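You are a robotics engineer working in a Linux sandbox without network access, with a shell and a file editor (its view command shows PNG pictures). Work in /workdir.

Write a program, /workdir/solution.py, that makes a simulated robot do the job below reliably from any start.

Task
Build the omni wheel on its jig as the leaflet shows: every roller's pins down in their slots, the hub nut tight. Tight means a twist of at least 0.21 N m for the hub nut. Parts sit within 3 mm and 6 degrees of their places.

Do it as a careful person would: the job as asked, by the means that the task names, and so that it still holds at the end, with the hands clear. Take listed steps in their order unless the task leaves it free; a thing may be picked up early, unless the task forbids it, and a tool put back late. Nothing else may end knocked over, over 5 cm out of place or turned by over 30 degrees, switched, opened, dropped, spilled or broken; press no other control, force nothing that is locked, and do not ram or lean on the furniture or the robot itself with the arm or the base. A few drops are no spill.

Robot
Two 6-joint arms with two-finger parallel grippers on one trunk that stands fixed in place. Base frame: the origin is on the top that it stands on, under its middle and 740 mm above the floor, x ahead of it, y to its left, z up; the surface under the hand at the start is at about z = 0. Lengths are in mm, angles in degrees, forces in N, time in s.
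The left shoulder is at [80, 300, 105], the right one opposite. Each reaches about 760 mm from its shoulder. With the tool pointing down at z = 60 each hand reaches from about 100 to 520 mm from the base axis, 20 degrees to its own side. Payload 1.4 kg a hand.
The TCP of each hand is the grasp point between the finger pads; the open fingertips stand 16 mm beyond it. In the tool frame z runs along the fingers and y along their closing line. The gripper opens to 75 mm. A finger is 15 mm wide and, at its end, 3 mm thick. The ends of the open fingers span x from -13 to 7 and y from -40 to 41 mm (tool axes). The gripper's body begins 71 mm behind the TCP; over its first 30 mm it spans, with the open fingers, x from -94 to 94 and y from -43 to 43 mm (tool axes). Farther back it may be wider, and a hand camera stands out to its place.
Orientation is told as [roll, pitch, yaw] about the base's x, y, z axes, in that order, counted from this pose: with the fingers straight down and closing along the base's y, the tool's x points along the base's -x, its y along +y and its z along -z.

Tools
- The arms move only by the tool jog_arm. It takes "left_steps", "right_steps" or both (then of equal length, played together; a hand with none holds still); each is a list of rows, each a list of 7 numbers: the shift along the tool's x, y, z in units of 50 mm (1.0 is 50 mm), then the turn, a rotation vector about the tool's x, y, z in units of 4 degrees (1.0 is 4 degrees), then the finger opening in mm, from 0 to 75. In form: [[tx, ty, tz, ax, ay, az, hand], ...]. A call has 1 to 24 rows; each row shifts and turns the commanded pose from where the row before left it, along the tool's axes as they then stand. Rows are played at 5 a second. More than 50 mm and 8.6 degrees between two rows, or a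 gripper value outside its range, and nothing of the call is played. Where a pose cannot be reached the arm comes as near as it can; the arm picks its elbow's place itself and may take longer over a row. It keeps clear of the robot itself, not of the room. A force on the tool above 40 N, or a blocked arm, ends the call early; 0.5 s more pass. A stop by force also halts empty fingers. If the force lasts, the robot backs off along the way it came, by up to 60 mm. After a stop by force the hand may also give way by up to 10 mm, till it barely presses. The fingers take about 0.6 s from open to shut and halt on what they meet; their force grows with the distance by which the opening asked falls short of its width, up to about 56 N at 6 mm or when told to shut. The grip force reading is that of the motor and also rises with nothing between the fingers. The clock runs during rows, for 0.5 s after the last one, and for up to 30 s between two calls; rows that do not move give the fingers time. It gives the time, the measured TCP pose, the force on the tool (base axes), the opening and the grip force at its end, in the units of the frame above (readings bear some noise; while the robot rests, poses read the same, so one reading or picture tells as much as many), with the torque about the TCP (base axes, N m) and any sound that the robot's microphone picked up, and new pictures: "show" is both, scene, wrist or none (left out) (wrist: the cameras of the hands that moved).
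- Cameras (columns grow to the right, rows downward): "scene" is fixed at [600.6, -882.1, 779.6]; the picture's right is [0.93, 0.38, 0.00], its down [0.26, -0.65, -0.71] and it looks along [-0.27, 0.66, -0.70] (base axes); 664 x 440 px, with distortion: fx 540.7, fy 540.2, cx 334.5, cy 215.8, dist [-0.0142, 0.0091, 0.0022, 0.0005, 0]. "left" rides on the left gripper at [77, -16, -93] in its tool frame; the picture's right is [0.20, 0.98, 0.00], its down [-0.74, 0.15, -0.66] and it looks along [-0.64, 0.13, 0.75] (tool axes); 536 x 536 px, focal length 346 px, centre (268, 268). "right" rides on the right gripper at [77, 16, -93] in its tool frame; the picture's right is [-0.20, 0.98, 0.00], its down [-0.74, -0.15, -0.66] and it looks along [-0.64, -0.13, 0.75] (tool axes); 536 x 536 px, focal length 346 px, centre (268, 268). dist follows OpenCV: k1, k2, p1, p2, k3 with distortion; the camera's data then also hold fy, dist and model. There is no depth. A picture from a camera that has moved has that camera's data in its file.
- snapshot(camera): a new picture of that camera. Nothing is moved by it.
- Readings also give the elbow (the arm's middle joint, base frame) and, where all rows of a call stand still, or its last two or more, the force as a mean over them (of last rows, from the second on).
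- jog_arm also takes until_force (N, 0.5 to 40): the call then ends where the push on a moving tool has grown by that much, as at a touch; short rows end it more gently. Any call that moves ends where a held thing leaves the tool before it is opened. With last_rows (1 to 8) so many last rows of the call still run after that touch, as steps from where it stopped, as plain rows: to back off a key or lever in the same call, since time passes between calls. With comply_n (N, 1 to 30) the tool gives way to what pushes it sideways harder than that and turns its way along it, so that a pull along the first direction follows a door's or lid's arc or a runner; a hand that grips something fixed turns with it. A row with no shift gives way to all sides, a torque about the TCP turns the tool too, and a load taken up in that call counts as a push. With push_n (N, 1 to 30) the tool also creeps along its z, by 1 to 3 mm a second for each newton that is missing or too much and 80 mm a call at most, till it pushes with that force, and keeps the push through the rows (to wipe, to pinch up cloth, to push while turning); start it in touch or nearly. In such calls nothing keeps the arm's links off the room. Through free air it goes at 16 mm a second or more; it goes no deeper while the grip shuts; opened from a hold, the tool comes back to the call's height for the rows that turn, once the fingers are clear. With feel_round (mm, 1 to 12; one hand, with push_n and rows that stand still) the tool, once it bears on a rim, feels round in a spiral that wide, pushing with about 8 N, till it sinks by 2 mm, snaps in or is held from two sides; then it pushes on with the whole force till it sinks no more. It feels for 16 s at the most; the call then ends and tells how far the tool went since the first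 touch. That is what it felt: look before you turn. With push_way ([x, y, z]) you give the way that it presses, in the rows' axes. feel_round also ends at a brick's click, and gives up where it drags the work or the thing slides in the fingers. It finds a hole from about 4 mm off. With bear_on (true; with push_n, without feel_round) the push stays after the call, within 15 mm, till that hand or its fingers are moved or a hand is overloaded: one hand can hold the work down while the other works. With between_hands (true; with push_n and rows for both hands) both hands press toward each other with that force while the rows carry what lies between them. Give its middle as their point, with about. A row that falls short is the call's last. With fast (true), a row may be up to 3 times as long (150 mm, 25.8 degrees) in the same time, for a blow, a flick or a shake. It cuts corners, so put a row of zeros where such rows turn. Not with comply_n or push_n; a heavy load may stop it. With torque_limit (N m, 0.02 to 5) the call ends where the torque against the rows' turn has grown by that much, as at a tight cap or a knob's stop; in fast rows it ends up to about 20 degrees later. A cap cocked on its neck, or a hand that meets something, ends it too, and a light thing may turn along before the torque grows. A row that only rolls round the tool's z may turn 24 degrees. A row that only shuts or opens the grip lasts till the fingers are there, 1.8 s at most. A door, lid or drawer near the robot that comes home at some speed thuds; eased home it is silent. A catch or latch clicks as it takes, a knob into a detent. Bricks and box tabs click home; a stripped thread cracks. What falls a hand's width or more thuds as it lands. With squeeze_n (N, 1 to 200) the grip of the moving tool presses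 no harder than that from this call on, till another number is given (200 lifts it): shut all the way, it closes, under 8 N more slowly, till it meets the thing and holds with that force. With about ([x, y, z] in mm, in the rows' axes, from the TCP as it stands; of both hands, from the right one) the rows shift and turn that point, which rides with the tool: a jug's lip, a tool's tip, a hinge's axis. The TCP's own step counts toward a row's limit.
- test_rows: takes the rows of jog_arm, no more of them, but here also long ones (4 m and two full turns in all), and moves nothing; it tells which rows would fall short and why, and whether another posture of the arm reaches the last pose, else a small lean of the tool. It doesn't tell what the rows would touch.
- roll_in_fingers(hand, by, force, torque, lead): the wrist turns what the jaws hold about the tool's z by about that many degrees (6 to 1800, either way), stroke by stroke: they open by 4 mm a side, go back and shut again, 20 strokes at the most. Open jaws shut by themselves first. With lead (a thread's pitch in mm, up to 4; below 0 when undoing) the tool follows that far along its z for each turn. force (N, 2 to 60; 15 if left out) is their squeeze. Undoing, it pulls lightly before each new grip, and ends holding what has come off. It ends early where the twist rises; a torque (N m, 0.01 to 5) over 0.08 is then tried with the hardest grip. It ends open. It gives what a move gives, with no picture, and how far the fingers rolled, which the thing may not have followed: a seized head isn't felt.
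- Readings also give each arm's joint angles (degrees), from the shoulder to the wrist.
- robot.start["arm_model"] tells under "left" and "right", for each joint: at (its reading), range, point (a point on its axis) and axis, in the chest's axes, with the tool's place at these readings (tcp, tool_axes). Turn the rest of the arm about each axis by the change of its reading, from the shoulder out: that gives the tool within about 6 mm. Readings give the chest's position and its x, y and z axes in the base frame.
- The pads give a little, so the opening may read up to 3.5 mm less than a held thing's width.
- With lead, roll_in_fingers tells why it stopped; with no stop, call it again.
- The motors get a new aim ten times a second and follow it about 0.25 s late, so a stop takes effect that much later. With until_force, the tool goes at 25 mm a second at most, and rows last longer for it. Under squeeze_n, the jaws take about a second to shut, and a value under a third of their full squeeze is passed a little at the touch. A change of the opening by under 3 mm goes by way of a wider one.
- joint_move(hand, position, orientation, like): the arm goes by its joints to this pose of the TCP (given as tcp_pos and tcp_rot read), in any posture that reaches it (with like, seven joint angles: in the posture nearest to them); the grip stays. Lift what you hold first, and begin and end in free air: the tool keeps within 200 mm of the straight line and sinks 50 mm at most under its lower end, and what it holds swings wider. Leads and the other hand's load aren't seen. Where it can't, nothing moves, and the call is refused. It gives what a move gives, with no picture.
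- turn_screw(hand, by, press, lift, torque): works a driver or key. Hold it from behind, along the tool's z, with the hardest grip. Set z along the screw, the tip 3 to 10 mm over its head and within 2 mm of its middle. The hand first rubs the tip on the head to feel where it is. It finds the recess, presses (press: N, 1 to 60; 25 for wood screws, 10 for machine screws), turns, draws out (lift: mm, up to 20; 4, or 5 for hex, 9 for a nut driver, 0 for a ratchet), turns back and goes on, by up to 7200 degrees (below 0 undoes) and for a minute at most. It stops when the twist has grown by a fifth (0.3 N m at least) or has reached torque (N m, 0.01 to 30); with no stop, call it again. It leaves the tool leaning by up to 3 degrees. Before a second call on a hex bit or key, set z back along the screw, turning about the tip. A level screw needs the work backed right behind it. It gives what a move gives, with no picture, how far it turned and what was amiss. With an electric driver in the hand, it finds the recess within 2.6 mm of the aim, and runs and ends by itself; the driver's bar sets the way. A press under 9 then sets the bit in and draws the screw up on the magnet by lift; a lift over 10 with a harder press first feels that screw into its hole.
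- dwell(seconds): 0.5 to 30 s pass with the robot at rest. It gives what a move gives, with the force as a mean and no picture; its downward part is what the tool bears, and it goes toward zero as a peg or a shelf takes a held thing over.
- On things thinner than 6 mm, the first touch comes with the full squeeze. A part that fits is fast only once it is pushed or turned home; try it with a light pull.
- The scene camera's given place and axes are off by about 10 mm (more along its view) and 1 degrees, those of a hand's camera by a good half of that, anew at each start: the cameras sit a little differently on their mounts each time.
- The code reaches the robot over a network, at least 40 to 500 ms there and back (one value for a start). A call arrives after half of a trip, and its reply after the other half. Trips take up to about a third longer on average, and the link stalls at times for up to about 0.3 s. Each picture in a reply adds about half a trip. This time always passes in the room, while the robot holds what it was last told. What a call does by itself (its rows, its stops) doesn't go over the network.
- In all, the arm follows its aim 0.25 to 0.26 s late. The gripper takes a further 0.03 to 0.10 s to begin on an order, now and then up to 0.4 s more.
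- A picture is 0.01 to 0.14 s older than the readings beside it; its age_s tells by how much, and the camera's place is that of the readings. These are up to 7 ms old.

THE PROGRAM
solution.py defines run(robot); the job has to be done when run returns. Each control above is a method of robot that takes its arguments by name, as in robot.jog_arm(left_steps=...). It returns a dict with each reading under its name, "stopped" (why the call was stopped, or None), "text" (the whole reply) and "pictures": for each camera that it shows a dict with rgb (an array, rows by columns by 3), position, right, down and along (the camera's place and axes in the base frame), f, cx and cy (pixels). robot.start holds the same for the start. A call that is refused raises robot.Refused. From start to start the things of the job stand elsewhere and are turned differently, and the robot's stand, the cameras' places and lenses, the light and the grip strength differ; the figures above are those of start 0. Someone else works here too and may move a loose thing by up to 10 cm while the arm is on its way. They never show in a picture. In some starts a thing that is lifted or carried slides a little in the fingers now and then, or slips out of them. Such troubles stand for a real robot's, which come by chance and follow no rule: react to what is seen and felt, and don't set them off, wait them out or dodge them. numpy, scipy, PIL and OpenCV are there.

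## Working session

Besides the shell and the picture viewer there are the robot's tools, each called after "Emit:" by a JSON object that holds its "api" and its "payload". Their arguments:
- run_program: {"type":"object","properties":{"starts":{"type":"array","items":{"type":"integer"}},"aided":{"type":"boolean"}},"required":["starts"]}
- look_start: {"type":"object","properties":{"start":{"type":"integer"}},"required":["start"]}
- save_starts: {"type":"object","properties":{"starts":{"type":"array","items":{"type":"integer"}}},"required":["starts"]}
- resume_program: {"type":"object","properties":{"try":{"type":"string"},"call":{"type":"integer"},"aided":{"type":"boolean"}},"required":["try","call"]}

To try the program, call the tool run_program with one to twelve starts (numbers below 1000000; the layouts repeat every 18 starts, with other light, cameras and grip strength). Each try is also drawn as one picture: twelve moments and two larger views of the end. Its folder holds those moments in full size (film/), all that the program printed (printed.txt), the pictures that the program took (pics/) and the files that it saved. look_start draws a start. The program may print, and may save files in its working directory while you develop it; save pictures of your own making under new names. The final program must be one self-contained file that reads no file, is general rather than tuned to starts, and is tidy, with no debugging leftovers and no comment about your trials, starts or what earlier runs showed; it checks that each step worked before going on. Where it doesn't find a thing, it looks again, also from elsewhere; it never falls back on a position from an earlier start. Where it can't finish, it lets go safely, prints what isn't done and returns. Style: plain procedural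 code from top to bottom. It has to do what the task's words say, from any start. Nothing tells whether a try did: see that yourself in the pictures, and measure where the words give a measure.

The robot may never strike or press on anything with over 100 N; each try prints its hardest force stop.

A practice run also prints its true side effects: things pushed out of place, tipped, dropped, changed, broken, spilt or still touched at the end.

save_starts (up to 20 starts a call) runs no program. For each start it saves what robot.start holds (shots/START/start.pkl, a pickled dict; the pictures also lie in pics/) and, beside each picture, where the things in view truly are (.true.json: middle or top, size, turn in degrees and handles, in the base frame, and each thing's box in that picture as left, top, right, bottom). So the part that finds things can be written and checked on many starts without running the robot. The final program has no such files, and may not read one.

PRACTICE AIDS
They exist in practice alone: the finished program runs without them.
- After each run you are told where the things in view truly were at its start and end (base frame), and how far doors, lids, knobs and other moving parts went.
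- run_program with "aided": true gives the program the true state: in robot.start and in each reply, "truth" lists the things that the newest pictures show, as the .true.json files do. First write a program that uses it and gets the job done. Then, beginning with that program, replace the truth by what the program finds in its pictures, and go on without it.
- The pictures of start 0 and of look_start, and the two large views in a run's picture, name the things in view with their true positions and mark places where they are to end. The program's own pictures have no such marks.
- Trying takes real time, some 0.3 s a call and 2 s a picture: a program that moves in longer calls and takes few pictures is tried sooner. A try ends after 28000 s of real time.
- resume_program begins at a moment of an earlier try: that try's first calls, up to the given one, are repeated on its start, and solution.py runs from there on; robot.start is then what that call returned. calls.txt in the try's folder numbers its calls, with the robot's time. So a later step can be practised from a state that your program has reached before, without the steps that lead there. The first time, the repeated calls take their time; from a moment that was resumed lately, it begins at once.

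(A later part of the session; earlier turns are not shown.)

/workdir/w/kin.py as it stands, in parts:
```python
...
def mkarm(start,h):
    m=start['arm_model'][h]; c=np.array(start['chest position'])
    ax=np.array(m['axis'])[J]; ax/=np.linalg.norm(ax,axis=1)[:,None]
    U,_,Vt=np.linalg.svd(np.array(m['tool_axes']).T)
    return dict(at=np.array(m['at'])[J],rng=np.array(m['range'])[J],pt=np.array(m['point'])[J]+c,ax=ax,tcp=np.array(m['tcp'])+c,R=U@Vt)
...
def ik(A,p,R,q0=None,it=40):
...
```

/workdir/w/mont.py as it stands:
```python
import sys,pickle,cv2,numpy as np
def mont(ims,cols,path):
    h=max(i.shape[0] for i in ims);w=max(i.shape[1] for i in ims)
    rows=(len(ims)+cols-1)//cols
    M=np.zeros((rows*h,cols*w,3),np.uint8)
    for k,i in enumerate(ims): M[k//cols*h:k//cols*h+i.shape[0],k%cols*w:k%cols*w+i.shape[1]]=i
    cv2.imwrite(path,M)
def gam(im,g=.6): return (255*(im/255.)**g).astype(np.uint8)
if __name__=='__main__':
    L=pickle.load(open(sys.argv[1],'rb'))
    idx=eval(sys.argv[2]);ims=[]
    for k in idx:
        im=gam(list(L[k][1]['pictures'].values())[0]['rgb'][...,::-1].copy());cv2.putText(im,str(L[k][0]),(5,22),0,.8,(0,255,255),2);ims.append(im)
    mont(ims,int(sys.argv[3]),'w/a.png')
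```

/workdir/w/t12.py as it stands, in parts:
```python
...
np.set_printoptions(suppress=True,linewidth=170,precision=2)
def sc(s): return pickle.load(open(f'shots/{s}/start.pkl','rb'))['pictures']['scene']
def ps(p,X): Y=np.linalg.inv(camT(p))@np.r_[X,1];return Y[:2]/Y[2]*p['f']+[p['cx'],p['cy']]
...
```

View /workdir/w/a.png

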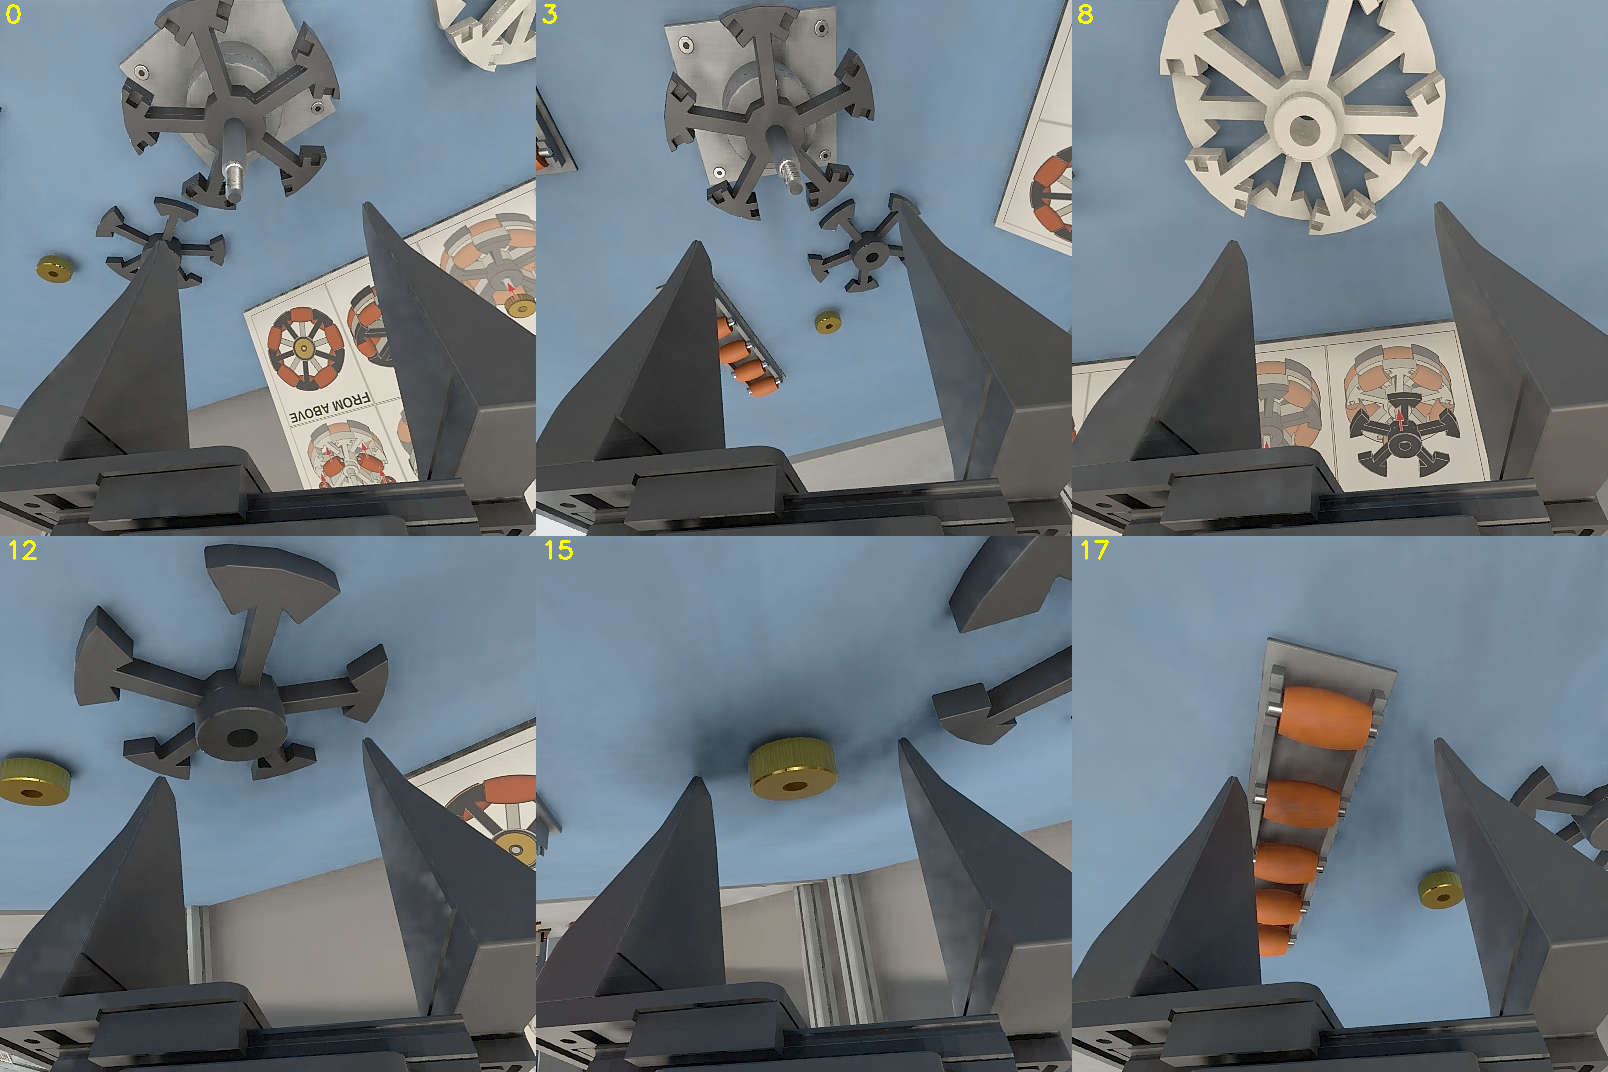

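```bash
cd /workdir; cat > w/sc.py <<'E'
import sys,pickle;sys.path.insert(0,'w')
from mont import *
ims=[]
for s in eval(sys.argv[1]):
    st=pickle.load(open(f'shots/{s}/start.pkl','rb'));im=cv2.resize(gam(st['pictures']['scene']['rgb'][...,::-1].copy(),.8),None,fx=.75,fy=.75,interpolation=cv2.INTER_AREA);cv2.putText(im,str(s),(5,22),0,.8,(0,255,255),2);ims.append(im)
mont(ims,4,'w/a.png')
E
python3 w/sc.py "[1,2,3,4,5,6,7,8,9,11,12,13,14,15,16,21]"
```

```text
(no output)
```

View /workdir/w/a.png

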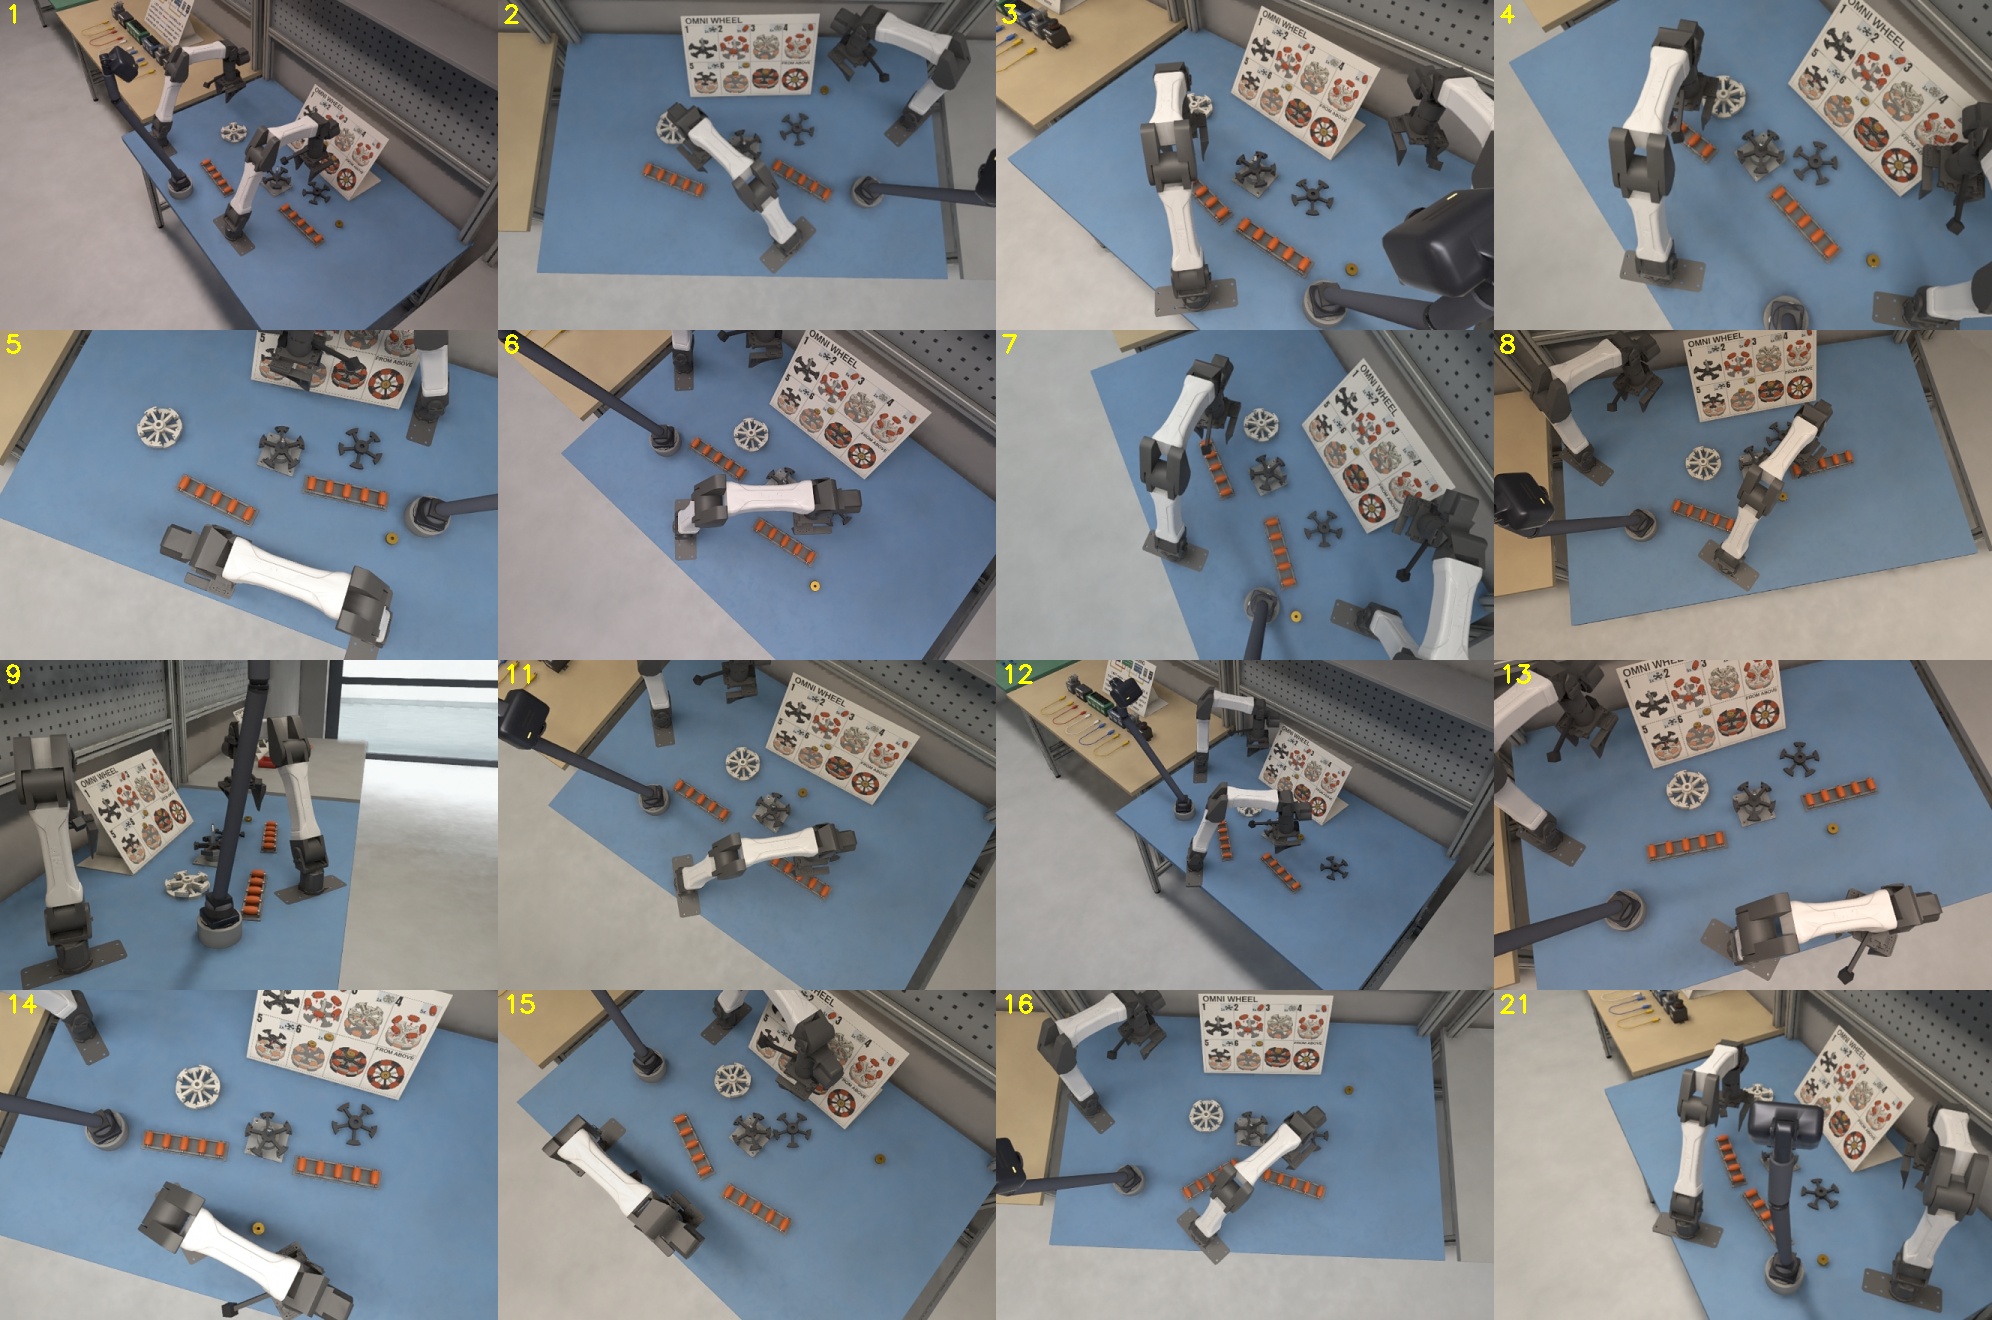

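```bash
cd /workdir; cat > w/t13.py <<'E'
import sys,pickle;sys.path.insert(0,'w')
import numpy as np
from xlib import rpy2R
from scipy.spatial.transform import Rotation as Rot
from scipy.optimize import least_squares
st=pickle.load(open('shots/0/start.pkl','rb'))
print({k:v for k,v in st.items() if k not in('pictures','text')})
print({k:(v if k!='rgb' else v.shape) for k,v in st['pictures']['scene'].items()})
print([pickle.load(open(f'shots/{s}/start.pkl','rb'))['chest position'] for s in range(0,36,3)])
E
python3 w/t13.py; cat shots/0/pics/*scene.true.json | head -c 1500; ls runs/006_start0 runs/006_start0/*/ | head -40
```

```text
{'stopped': None, 'time': 0.0, 'left_tcp_pos': [304.3, 295.7, 128.2], 'left_tcp_rot': [-0.5, 0.4, 0.0], 'left_wrist_force': [-0.3, -0.1, 0.3], 'left_torque': [0.01, -0.06, -0.02], 'left_opening': 74.8, 'left_finger_force': 0.0, 'left_joint angles': [0.6, 3.8, 0.0, 100.0, 76.6, 89.5, 0.5], 'left_elbow': [98.4, 299.1, 369.8], 'right_tcp_pos': [396.5, -295.3, 124.4], 'right_tcp_rot': [0.4, 1.1, 0.0], 'right_wrist_force': [-0.3, 0.4, -0.6], 'right_torque': [0.0, -0.01, -0.01], 'right_opening': 74.8, 'right_finger_force': 0.0, 'right_joint angles': [0.5, 25.5, 0.0, 73.6, 82.0, 89.6, 0.6], 'right_elbow': [190.4, -299.4, 343.8], 'chest position': [0.0, -0.2, 105.1], 'chest axes': [[1.0, 0.0, 0.0], [0.0, 1.0, 0.0], [0.0, 0.0, 1.0]], 'arm_model': {'left': {'at': [0.56, 3.82, 0.0, 100.0, 76.57, 89.52, 0.52], 'range': [[-148.0, 173.0], [-88.0, 118.0], [0.0, 0.0], [2.0, 175.0], [-88.0, 88.0], [2.0, 178.0], [-118.0, 118.0]], 'point': [[60.0, 300.0, -40.9], [80.0, 299.8, 0.0], [80.0, 299.8, 0.0], [97.6, 299.6, 263.4], [349.8, 297.1, 263.2], [388.8, 296.8, 188.9], [349.1, 296.9, 153.9]], 'axis': [[0.0, 0.0, -1.0], [0.0098, 1.0, 0.0], [0.0, 0.0, 0.0], [0.0098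, 1.0, 0.0], [0.0098, 1.0, 0.0], [0.9999, -0.0098, -0.007], [0.0071, 0.0083, 0.9999]], 'slides': [False, False, False, False, False, False, False], 'tcp': [304.1, 295.8, 23.2], 'tool_axes': [[-1.0, 0.0007, 0.007], [0.0007, 1.0, -0.0083], [-0.0071, -0.0083, -0.9999]]}, 'right': {'at': [0.53, 25.5, 0.0, 73.61, 81.99, 89.62, 0.56], 'range': [[-148.0, 173.0], [-88.0, 118.0], [0.0, 0.0], [2.0, 175.0], [-88.0, 88.0], [2.0, 178.0], [-118.0, 118.0]], 'point': [[60.0, -300.0, -40.9], [80.0, -299.8, 0.0], [80.0, -299.8, 0.0], [193.6, -298.7, 238.3], [445.0, -296.4, 258.8], [483.1, -296.1, 184.0], [442.9, -296.2, 149.5]], 'axis': [[0.0, 0.0, 1.0], [-0.0092, 1.0, 0.0], [0.0, 0.0, 0.0], [-0.0092, 1.0, 0.0], [-0.0092, 1.0, 0.0], [-0.9998, -0.0092, 0.0192], [-0.0192, 0.0064, -0.9998]], 'slides': [False, False, False, False, False, False, False], 'tcp': [396.4, -295.4, 19.4], 'tool_axes': [[-0.9998, 0.0006, 0.0192], [0.0007, 1.0, 0.0064], [-0.0192, 0.0064, -0.9998]]}}}
{'position': array([ 600.6, -882.1,  779.6]), 'right': array([0.9267, 0.3758, 0.    ]), 'down': array([ 0.2642, -0.6515, -0.7111]), 'along': array([-0.2673,  0.659 , -0.7031]), 'f': 540.7, 'cx': 334.5, 'cy': 215.8, 'fy': 540.2, 'dist': array([-0.0142,  0.0091,  0.0022,  0.0005,  0.    ]), 'model': 'radial', 'age_s': 0.084, 'rgb': (440, 664, 3)}
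[[0.0, -0.2, 105.1], [-0.2, -0.1, 104.9], [-0.0, 0.0, 105.0], [0.0, -0.1, 104.9], [0.2, 0.1, 105.0], [-0.1, -0.1, 105.1], [0.1, 0.1, 105.1], [-0.0, 0.1, 105.0], [-0.1, -0.1, 105.1], [-0.1, 0.1, 105.0], [-0.1, -0.2, 105.0], [0.0, -0.1, 104.8]]
{"time_s": 0.0, "things": [{"name": "middle spoke plate", "centre": [311.0, -1.0, 16.0], "size": [118.0, 117.0, 32.0], "yaw": 127.0, "tilt": 0, "foot_top_z": [0.0, 32.0], "box": [349, 160, 377, 199]}, {"name": "cover plate", "centre": [575.0, -194.0, 10.0], "size": [115.0, 117.0, 20.0], "yaw": -48.0, "tilt": 0, "foot_top_z": [0.0, 20.0], "box": [442, 254, 506, 306]}, {"name": "roller", "centre": [183.0, -127.0, 16.0], "size": [22.0, 22.0, 44.0], "yaw": -47.0, "tilt": 90, "foot_top_z": [5.0, 27.0], "box": [289, 194, 309, 205]}, {"name": "roller", "centre": [215.0, -161.0, 16.0], "size": [22.0, 22.0, 44.0], "yaw": -47.0, "tilt": 90, "foot_top_z": [5.0, 27.0], "box": [295, 207, 316, 219]}, {"name": "roller", "centre": [246.0, -195.0, 16.0], "size": [22.0, 22.0, 44.0], "yaw": -47.0, "tilt": 90, "foot_top_z": [5.0, 27.0], "box": [302, 222, 323, 234]}, {"name": "roller", "centre": [277.0, -229.0, 16.0], "size": [22.0, 22.0, 44.0], "yaw": -47.0, "tilt": 90, "foot_top_z": [5.0, 27.0], "box": [308, 237, 330, 250]}, {"name": "roller", "centre": [308.0, -262.0, 16.0], "size": [22.0, 22.0, 44.0], "yaw": -47.0, "tilt": 90, "foot_top_z": [5.0, 27.0], "box": [316, 253, 339, 266]}, {"name": "roller", "centre": [463.0, -328.0, 16.0], "size": [22.0, 22.0, 44.0], "yaw": -32.0, "tilt": 90, "foot_top_z": [5.0, 27.0], "box": [383, 302, 405, 320]}, {"name": "roller", "centre": [502.0, -352.0, 16.0], "size": [22.0, 22.0, 44.0], "yaw": -32.0, "tilt": 90, "foot_top_z": [5.0, 27.0], "box": [401, 320, 4runs/006_start0:
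calls.txt
film
film.png
log.pkl
pics
printed.txt
solution.py

runs/006_start0/film/:
00_0s.png
01_6s.png
02_18s.png
03_24s.png
04_30s.png
05_42s.png
06_48s.png
07_62s.png
08_70s.png
09_76s.png
10_90s.png
11_92s.png

runs/006_start0/pics/:
000_left.json
000_left.png
000_right.json
000_right.png
000_scene.json
000_scene.png
004_right.json
004_right.png
006_right.json
006_right.png
008_right.json
008_right.png
010_right.json
010_right.png
012_right.json
012_right.png
```

```bash
cd /workdir; cat > w/t14.py <<'E'
import sys,pickle;sys.path.insert(0,'w')
from kin import *
np.set_printoptions(suppress=True,linewidth=160)
for run,s in(('006_start0',0),('006_start18',18)):
    L=pickle.load(open(f'runs/{run}/log.pkl','rb'));st=pickle.load(open(f'shots/{s}/start.pkl','rb'));A=mkarm(st,'right')
    for tag,r in L[37:]:
        a=r['arms']['right'];q=ik(A,a['read'][:3,3],a['read'][:3,:3],a['q'])[0]
        print(tag[0],(tag[1]-q).round(2),(a['cmd'][:3,3]-a['read'][:3,3]).round(1),a['F'])
    print(tag[1])
L=pickle.load(open(f'runs/005_start0/log.pkl','rb'))
for tag,r in L:
    if 'arms' in r:
        a=r['arms']['right'];q=ik(A,a['read'][:3,3],a['read'][:3,:3],a['q'])[0];c=ik(A,a['cmd'][:3,3],a['cmd'][:3,:3],a['q'])[0]
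        print(tag,q.round(),(c-q).round(2),(a['cmd'][:3,3]-a['read'][:3,3]).round(1),a['F'])
E
python3 w/t14.py | cut -c1-170 | head -70; python3 w/t8.py 2>&1 | head -60 | tail -36
```

```text
d0 [ 0.02 -0.21 -0.28  0.08 -0.1  -0.04] [0.6 0.9 2.3] [0.5 0.2 0. ]
d1 [-0.02  0.08 -0.17  0.06 -0.09  0.03] [0.3 0.4 0.2] [-0.5  0.2  0.5]
d2 [-0.05 -0.27 -0.23  0.19 -0.03  0.04] [ 0.3 -0.   2.5] [0.4 1.9 0.6]
d0 [ 0.12 -0.01 -0.29 -0.12 -0.05 -0.15] [1.2 1.7 1.1] [ 0.  -1.1 -0.2]
d1 [-0.11 -0.25 -0.21  0.04 -0.16 -0.28] [0.9 0.2 2.1] [ 0.  -0.9  1.1]
d2 [-0.12  0.05 -0.26  0.08  0.05 -0.07] [ 1.2 -0.3  0.8] [-0.7  0.4  0.2]
d0 [ 0.04 -0.1  -0.09  0.07 -0.06  0.02] [-0.1  0.4  0.9] [-0.5 -0.4 -0.6]
d1 [-0.08  0.19 -0.28 -0.06 -0.08 -0.07] [ 1.4  0.6 -0.1] [ 0.1 -0.2 -0.3]
d2 [-0.01 -0.28 -0.22  0.24 -0.13  0.06] [-0.2  0.3  2.5] [1.4 1.1 0.8]
d0 [-0.03 -0.35 -0.29  0.03 -0.14 -0.2 ] [1.  0.8 3. ] [-0.2 -0.1 -0.8]
d1 [ 0.07  0.08 -0.48  0.16 -0.04 -0.04] [1.  1.3 1.4] [-0.6  0.8 -0.1]
d2 [ 0.09  0.02 -0.49  0.16 -0.03  0.02] [0.9 1.4 1.9] [-0.2 -0.6 -0.2]
[ 33.96641543  21.9171188   85.19180685  72.21813979  90.30934118 -46.11149909]
d0 [-0.12 -0.22 -0.24 -0.09 -0.1   0.13] [1.3 0.5 2.1] [-0.2 -0.4  0.1]
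d1 [ 0.08  0.07 -0.09 -0.08 -0.03  0.13] [ 0.3  0.9 -0.1] [ 0.   0.1 -0.5]
d2 [-0.11 -0.26  0.2  -0.04 -0.09 -0.02] [-0.4 -0.7  0.6] [ 1.  -0.1  1.4]
d0 [ 0.16  0.    0.04 -0.04 -0.04  0.08] [-0.6  1.  -0.2] [-0.6 -0.1 -1. ]
d1 [-0.08 -0.41 -0.06 -0.09 -0.02 -0.05] [0.8 0.  2.4] [-0.2 -0.3 -1. ]
d2 [-0.1  -0.06 -0.24  0.09 -0.02  0.05] [ 0.8 -0.1  1.3] [ 0.9 -0.4 -0.1]
d0 [ 0.19 -0.21 -0.19 -0.01 -0.06 -0.03] [0.2 1.6 1.8] [-0.5  0.3 -0.8]
d1 [ 0.06  0.11 -0.15 -0.19 -0.01 -0.04] [ 1.1  1.1 -0.2] [-1.1 -1.  -1.7]
d2 [ 0.1  -0.36 -0.01 -0.11 -0.07 -0.04] [0.1 1.  2. ] [ 0.4  0.2 -1.3]
d0 [ 0.13 -0.31 -0.15  0.13  0.02 -0.04] [-0.2  0.7  2.4] [0.4 0.2 0.1]
d1 [-0.08  0.04  0.01 -0.08 -0.1  -0.19] [ 0.4 -0.  -0.4] [ 0.2 -0.1 -0.1]
d2 [ 0.13 -0.01 -0.21  0.05 -0.03  0.06] [0.1 1.2 0.9] [ 0.8 -0.4  0.5]
[ 33.94143827  21.86715163  85.24743051  72.21248395  90.30934101 -46.13651373]
g75 [-27.  25.  77.  72.  88. -27.] [-0.05  0.54  0.46 -0.28 -0.31 -0.08] [-0.4  0.8 -5.3] [ 0.3 -0.3  0.5]
g55 [-27.  25.  78.  72.  88. -27.] [ 0.03  0.53 -0.08  0.14 -0.27 -0.09] [ 0.2  0.9 -2.9] [ 0.4 -0.6  0.7]
g35 [-27.  25.  78.  72.  88. -27.] [ 0.01  0.54 -0.14  0.19 -0.27 -0.11] [ 0.2  0.8 -2.7] [ 0.1  1.3 -0.2]
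g15 [-27.  25.  78.  72.  88. -27.] [-0.01  0.45 -0.04  0.09 -0.32 -0.12] [ 0.2  0.8 -2.6] [-0.4 -0.5  0.2]
g0 [-27.  25.  78.  72.  88. -27.] [-0.01  0.45 -0.04  0.09 -0.32 -0.12] [ 0.2  0.8 -2.6] [-0.3  0.4 -0.9]
sc [-27.  25.  78.  72.  88. -27.] [-0.01  0.45 -0.04  0.09 -0.32 -0.12] [ 0.2  0.8 -2.6] [-0.3  0.4 -0.9]
v0 [ 1. 45. 63. 39. 90. -0.] [ 0.28  1.07  0.46 -0.54  0.38  0.28] [ -1.1   1.8 -11.9] [0.8 0.3 0.7]
v1 [  7.  30.  96.  18.  93. -95.] [ 0.16  1.21  0.33 -0.76  0.28 -0.21] [ -0.4   0.6 -10.7] [-0.8 -0.4  1.6]
v2 [-8. 42. 65. 73. 90. 29.] [-0.09  1.29 -0.1  -0.29  0.19  0.43] [ 0.4 -0.9 -8.8] [ 0.6  0.5 -0.1]
v3 [  2.  36.  72.  71.  91. -53.] [ 0.09  0.9   0.46 -0.36 -0.51 -0.26] [-1.3  1.9 -8.3] [0.4 0.2 0.9]
v4 [10. 31. 84. 84. 90. -0.] [ 0.02  0.74  0.9  -0.94 -0.2   0.01] [-1.3  0.5 -7.3] [ 0.6 -0.6  0.1]
o0 [55. -3. 96. 58. 90.  0.] [-0.   -0.62  0.3  -0.37  0.2  -0.17] [ 0.4 -0.7  2.2] [-0.2  0.9  0.4]
o1 [55. -4. 96. 58. 90. -0.] [-0.   -0.61  0.26 -0.35  0.25 -0.09] [ 0.5 -0.7  2.3] [0.9 0.5 0.4]
o25 [55. -4. 96. 58. 90. -0.] [ 0.   -0.38  0.02 -0.04  0.05 -0.09] [-0.1 -0.5  2. ] [1.3 0.8 0.1]
sc2 [55. -4. 96. 58. 90. -0.] [ 0.   -0.38  0.02 -0.04  0.05 -0.09] [-0.1 -0.5  2. ] [1.3 0.8 0.1]
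[-0.37 -0.31  0.68 -1.35 -1.87 -0.83  0.    0.    0.   -0.    0.   -0.
  0.75  2.62  3.47  0.88  2.16 -3.28  0.71 -1.65  2.65  0.1   0.01 -0.34
  0.46  1.92  0.24]
[[ 0.1  0.5 -0.1 -0.5  0.7  0.4]
 [ 1.4  0.4 -0.5 -0.4  0.2 -0.2]
 [ 1.2 -0.  -1.4 -0.6 -0.3 -0.5]
 [-1.3  0.8 -0.9 -0.6  1.3  0.5]
 [-0.2  0.3 -1.9 -0.   1.7  0.3]
 [-0.5  0.3 -1.9 -0.1 -0.1 -0.1]
 [ 0.3  0.2 -0.4 -1.5  1.2  0.4]
 [ 0.4 -0.9 -2.4 -3.4 -1.2 -0.6]
 [ 1.1  0.2  4.3  0.9 -1.4  0.3]
 [-0.1 -1.8  2.4  0.5 -2.  -0.3]
 [ 0.1 -0.   1.8  0.3 -1.1  0.2]
 [-0.8  1.4  1.1  0.5 -0.9  0.1]]
[-0.38 -1.95  4.97 -1.8  -1.89 -0.86 -0.    0.12 -0.66  0.96 -1.32 -0.
  0.79  1.87  1.59  0.93  0.57 -1.91  0.76 -1.52  1.37 -0.06  0.08 -0.34
  0.53  1.31  1.64]
[[ 0.1  0.7 -1.3 -0.8  0.9  0.4]
 [ 0.9  0.5 -0.6 -0.1  0.4 -0.1]
 [ 0.6 -0.5 -0.1  0.1 -0.1 -0.4]
 [-0.9  0.6 -1.2 -0.6  1.   0.4]
 [-0.1 -0.4 -0.8  0.3  1.1  0.3]
 [-0.5  0.4  1.   0.6 -0.4 -0.1]
 [ 1.7 -0.4  0.8 -0.8  0.8  0.3]
 [-0.9 -0.2 -1.2 -2.6 -1.5 -0.5]
 [ 1.8 -0.5  1.6  1.3 -1.1  0.3]
 [-0.8 -1.1  2.   0.9 -2.  -0.2]
 [-0.8  0.6  1.2  0.3 -0.6  0.1]
 [-0.8  0.7 -0.4 -0.8 -1.   0.1]]
[16.83941072  8.65893115] 0.0866075763642332 [[ 5.3000e-01  8.5000e-01 -5.0000e-02]
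 [ 4.6244e+02 -3.2840e+02  1.2650e+01]]
[15.67526528  9.34784543] 0.1893401270403511 [[ 5.4000e-01  8.2000e-01 -1.8000e-01]
 [ 4.6310e+02 -3.2728e+02  1.4640e+01]]
[16.82061443  8.62403942] 0.10018261700377044 [[ 7.2000e-01  6.9000e-01 -5.0000e-02]
 [ 3.0541e+02 -2.6595e+02  1.7400e+01]]
```

```bash
cd /workdir; python3 w/mont.py runs/005_start0/log.pkl "[6,7,8,9,10]" 3; python3 - <<'E'
import pickle
L=pickle.load(open('/workdir/runs/005_start0/log.pkl','rb'));print([(i,l[0]) for i,l in enumerate(L)])
E
```

```text
[(0, 'g75'), (1, 'g55'), (2, 'g35'), (3, 'g15'), (4, 'g0'), (5, 'sc'), (6, 'v0'), (7, 'v1'), (8, 'v2'), (9, 'v3'), (10, 'v4'), (11, 'o0'), (12, 'o1'), (13, 'o25'), (14, 'sc2')]
```

View /workdir/w/a.png

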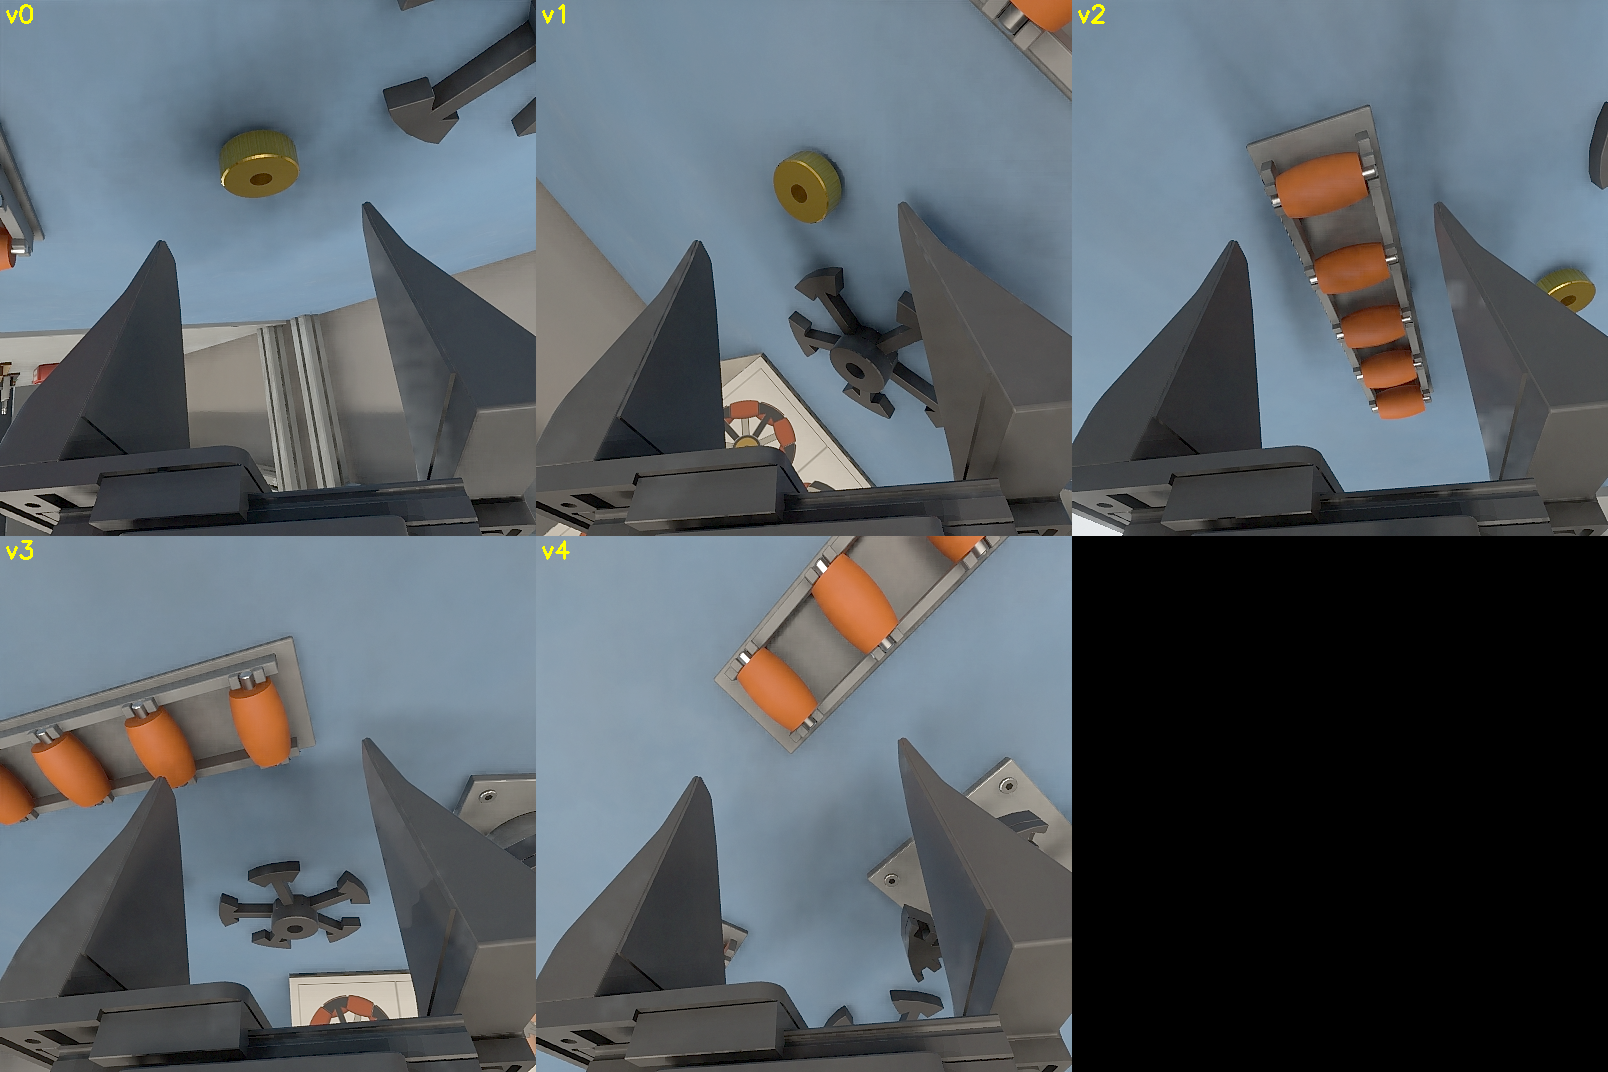

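```bash
cd /workdir; cat > w/t15.py <<'E'
import pickle,json,glob,cv2,numpy as np
np.set_printoptions(suppress=True,linewidth=170,precision=2)
def pr(p,X):
    R=np.array([p['right'],p['down'],p['along']]);return cv2.projectPoints((np.array(X,float)-p['position'])@R.T,np.zeros(3),np.zeros(3),np.array([[p['f'],0,p['cx']],[0,p.get('fy',p['f']),p['cy']],[0,0,1]]),np.array(p.get('dist',np.zeros(5))))[0][:,0]
for s in range(0,36):
    st=pickle.load(open(f'shots/{s}/start.pkl','rb'));o=f'{s:2d}'
    for cam in('scene','left','right'):
        im=st['pictures'][cam]['rgb'].astype('f');b=(im[...,2]-im[...,0])/(im.sum(2)+30);m=b>.6*np.percentile(b,90);tab=np.median(im[m],0)
        o+=f' {cam[0]} {tab.astype(int)}'
        if cam!='scene': continue
        th=json.load(open(glob.glob(f'shots/{s}/pics/*scene.true.json')[0]))['things'];seen=set()
        for t in th:
            if not t.get('box') or t['name'] in seen: continue
            x0,y0,x1,y1=t['box'];c=(im[y0:y1+1,x0:x1+1]/tab).reshape(-1,3)
            if not len(c): continue
            n=t['name'];seen.add(n)
            key={'roller':c[:,0]-c[:,2],'hub nut':c[:,0]+c[:,1]-2*c[:,2],'middle spoke plate':c[:,0],'cover plate':-c[:,2]}.get(n)
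            if key is not None: o+=f' {n[:3]} {np.median(c[key>=np.percentile(key,80)],0)}'
    print(o)
E
python3 w/t15.py
```

```text
 0 s [ 71  93 112] mid [2.37 1.72 1.29] cov [0.24 0.2  0.19] rol [2.11 0.71 0.29] hub [0.86 0.46 0.07] l [ 83 102 116] r [ 70  93 114]
 1 s [ 73  90 115] mid [2.27 1.67 1.24] cov [0.33 0.27 0.23] rol [2.25 0.83 0.36] hub [0.99 0.53 0.11] l [ 86 107 132] r [ 72  95 119]
 2 s [ 72  95 121] mid [2.04 1.49 1.1 ] cov [0.54 0.43 0.36] rol [2.19 0.72 0.27] hub [0.88 0.49 0.12] l [ 71  92 116] r [ 83 109 139]
 3 s [ 88 113 139] mid [2.22 1.62 1.2 ] cov [0.53 0.41 0.34] rol [1.98 0.66 0.27] hub [1.3  0.73 0.17] l [105 135 164] r [ 84 104 125]
 4 s [ 83 106 128] mid [1.9  1.4  1.03] cov [0.61 0.46 0.38] rol [1.49 0.54 0.21] hub [1.4  0.79 0.19] l [ 77  96 114] r [ 73  91 108]
 5 s [ 90 117 146] mid [2.31 1.7  1.26] cov [0.48 0.38 0.32] rol [2.2  0.73 0.28] hub [1.59 0.91 0.23] l [ 88 112 138] r [ 99 129 159]
 6 s [ 79  99 129] mid [2.3  1.72 1.26] cov [0.47 0.36 0.31] rol [2.09 0.7  0.27] hub [2.84 1.69 0.48] l [ 77 103 138] r [ 82 111 145]
 7 s [ 71  96 122] mid [2.15 1.57 1.16] cov [0.59 0.46 0.39] rol [1.89 0.75 0.4 ] hub [2.52 1.48 0.41] l [ 86 114 144] r [ 58  82 107]
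 8 s [ 77  93 107] mid [2.22 1.66 1.24] cov [0.45 0.34 0.29] rol [2.11 0.7  0.24] hub [1.48 0.85 0.23] l [ 75  94 111] r [ 76  97 115]
 9 s [ 77 101 121] mid [2.31 1.67 1.24] cov [0.35 0.29 0.26] rol [2.23 0.77 0.34] hub [0.84 0.51 0.17] l [103 127 148] r [ 94 124 144]
10 s [ 77  97 120] mid [2.03 1.51 1.1 ] cov [0.56 0.44 0.36] rol [1.35 0.62 0.42] hub [1.09 0.63 0.14] l [100 132 161] r [ 90 115 139]
11 s [ 76  97 116] mid [2.36 1.73 1.29] cov [0.53 0.39 0.3 ] rol [2.18 0.73 0.29] hub [1.23 0.7  0.18] l [ 75  94 112] r [ 86 104 121]
12 s [ 69  91 117] mid [2.3  1.68 1.24] cov [0.41 0.34 0.3 ] rol [1.73 0.69 0.33] hub [0.99 0.55 0.15] l [ 81 107 136] r [ 90 117 149]
13 s [ 85 102 123] mid [2.25 1.68 1.24] cov [0.49 0.38 0.32] rol [2.2  0.72 0.26] hub [1.66 0.95 0.24] l [ 68  87 107] r [ 77  95 115]
14 s [ 95 124 153] mid [2.35 1.72 1.28] cov [0.58 0.44 0.37] rol [2.06 0.69 0.27] hub [1.71 0.98 0.27] l [ 92 123 154] r [ 91 117 142]
15 s [ 81 103 124] mid [2.16 1.58 1.18] cov [0.51 0.4  0.33] rol [2.16 0.72 0.29] hub [0.95 0.53 0.11] l [105 136 161] r [ 91 116 139]
16 s [ 81 106 132] mid [2.3  1.67 1.25] cov [0.51 0.41 0.33] rol [2.21 0.73 0.3 ] hub [1.02 0.58 0.15] l [ 77  97 119] r [ 83 108 135]
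17 s [ 66  84 107] mid [2.05 1.51 1.13] cov [0.55 0.44 0.36] rol [2.21 0.74 0.29] hub [1.05 0.61 0.15] l [ 68  88 112] r [ 69  87 109]
18 s [ 67  84 106] mid [2.4  1.77 1.29] cov [0.27 0.21 0.21] rol [2.09 0.7  0.29] hub [0.87 0.48 0.08] l [ 83 102 122] r [ 86 110 139]
19 s [ 62  86 115] mid [2.29 1.65 1.2 ] cov [0.32 0.27 0.23] rol [2.42 0.8  0.36] hub [1.03 0.56 0.11] l [ 76 100 126] r [ 81 101 125]
20 s [ 82 111 138] mid [2.11 1.53 1.13] cov [0.52 0.41 0.34] rol [2.2  0.72 0.28] hub [0.86 0.47 0.1 ] l [104 133 157] r [ 87 113 138]
21 s [ 89 114 137] mid [2.08 1.52 1.14] cov [0.48 0.37 0.32] rol [1.76 0.61 0.3 ] hub [1.27 0.71 0.17] l [110 148 172] r [ 95 123 155]
22 s [ 80 102 126] mid [1.91 1.42 1.04] cov [0.54 0.42 0.35] rol [2.2  0.73 0.26] hub [1.09 0.62 0.15] l [ 99 126 151] r [ 77 105 131]
23 s [ 85 106 128] mid [2.4  1.78 1.33] cov [0.53 0.42 0.34] rol [2.3  0.78 0.32] hub [2.16 1.28 0.38] l [ 82 109 135] r [ 98 125 152]
24 s [ 84 100 118] mid [2.2  1.64 1.21] cov [0.44 0.34 0.27] rol [1.98 0.66 0.25] hub [3.02 1.86 0.49] l [ 93 110 132] r [ 77  99 122]
25 s [ 75  94 111] mid [2.15 1.56 1.16] cov [0.57 0.44 0.37] rol [1.83 0.72 0.41] hub [2.39 1.38 0.36] l [ 91 109 125] r [ 66  85 103]
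26 s [ 71  93 115] mid [2.21 1.6  1.19] cov [0.54 0.41 0.33] rol [2.17 0.71 0.27] hub [1.39 0.8  0.23] l [ 79 105 131] r [100 131 164]
27 s [ 70  95 126] mid [2.37 1.73 1.26] cov [0.56 0.42 0.34] rol [2.33 0.76 0.31] hub [1.56 0.88 0.24] l [ 91 117 154] r [ 88 118 156]
28 s [ 78  95 113] mid [1.97 1.45 1.08] cov [0.55 0.43 0.36] rol [1.55 0.68 0.4 ] hub [1.11 0.63 0.15] l [ 89 111 134] r [ 82 106 133]
29 s [ 85 111 140] mid [2.18 1.59 1.17] cov [0.48 0.37 0.31] rol [1.88 0.63 0.26] hub [1.16 0.66 0.17] l [ 67  86 108] r [108 130 156]
30 s [ 81 106 131] mid [2.   1.46 1.11] cov [0.47 0.37 0.31] rol [2.08 0.71 0.31] hub [1.03 0.57 0.12] l [ 86 112 135] r [ 89 117 142]
31 s [ 67  85 102] mid [2.39 1.76 1.31] cov [0.48 0.38 0.31] rol [2.23 0.72 0.25] hub [2.22 1.27 0.33] l [ 92 116 140] r [ 81 100 117]
32 s [ 80 101 124] mid [2.21 1.62 1.2 ] cov [0.56 0.43 0.35] rol [2.06 0.66 0.24] hub [1.82 1.03 0.28] l [ 78 102 129] r [ 80 105 137]
33 s [ 85 114 149] mid [2.26 1.65 1.21] cov [0.49 0.39 0.33] rol [2.23 0.74 0.31] hub [0.93 0.53 0.11] l [ 86 113 147] r [ 82 114 149]
34 s [ 71  95 128] mid [2.25 1.63 1.18] cov [0.28 0.22 0.21] rol [2.14 0.68 0.27] hub [0.89 0.48 0.09] l [ 75  98 126] r [ 86 116 154]
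35 s [ 85 111 138] mid [2.11 1.59 1.19] cov [0.59 0.46 0.38] rol [2.12 0.71 0.29] hub [1.15 0.67 0.17] l [ 83 114 144] r [ 83 117 149]
```

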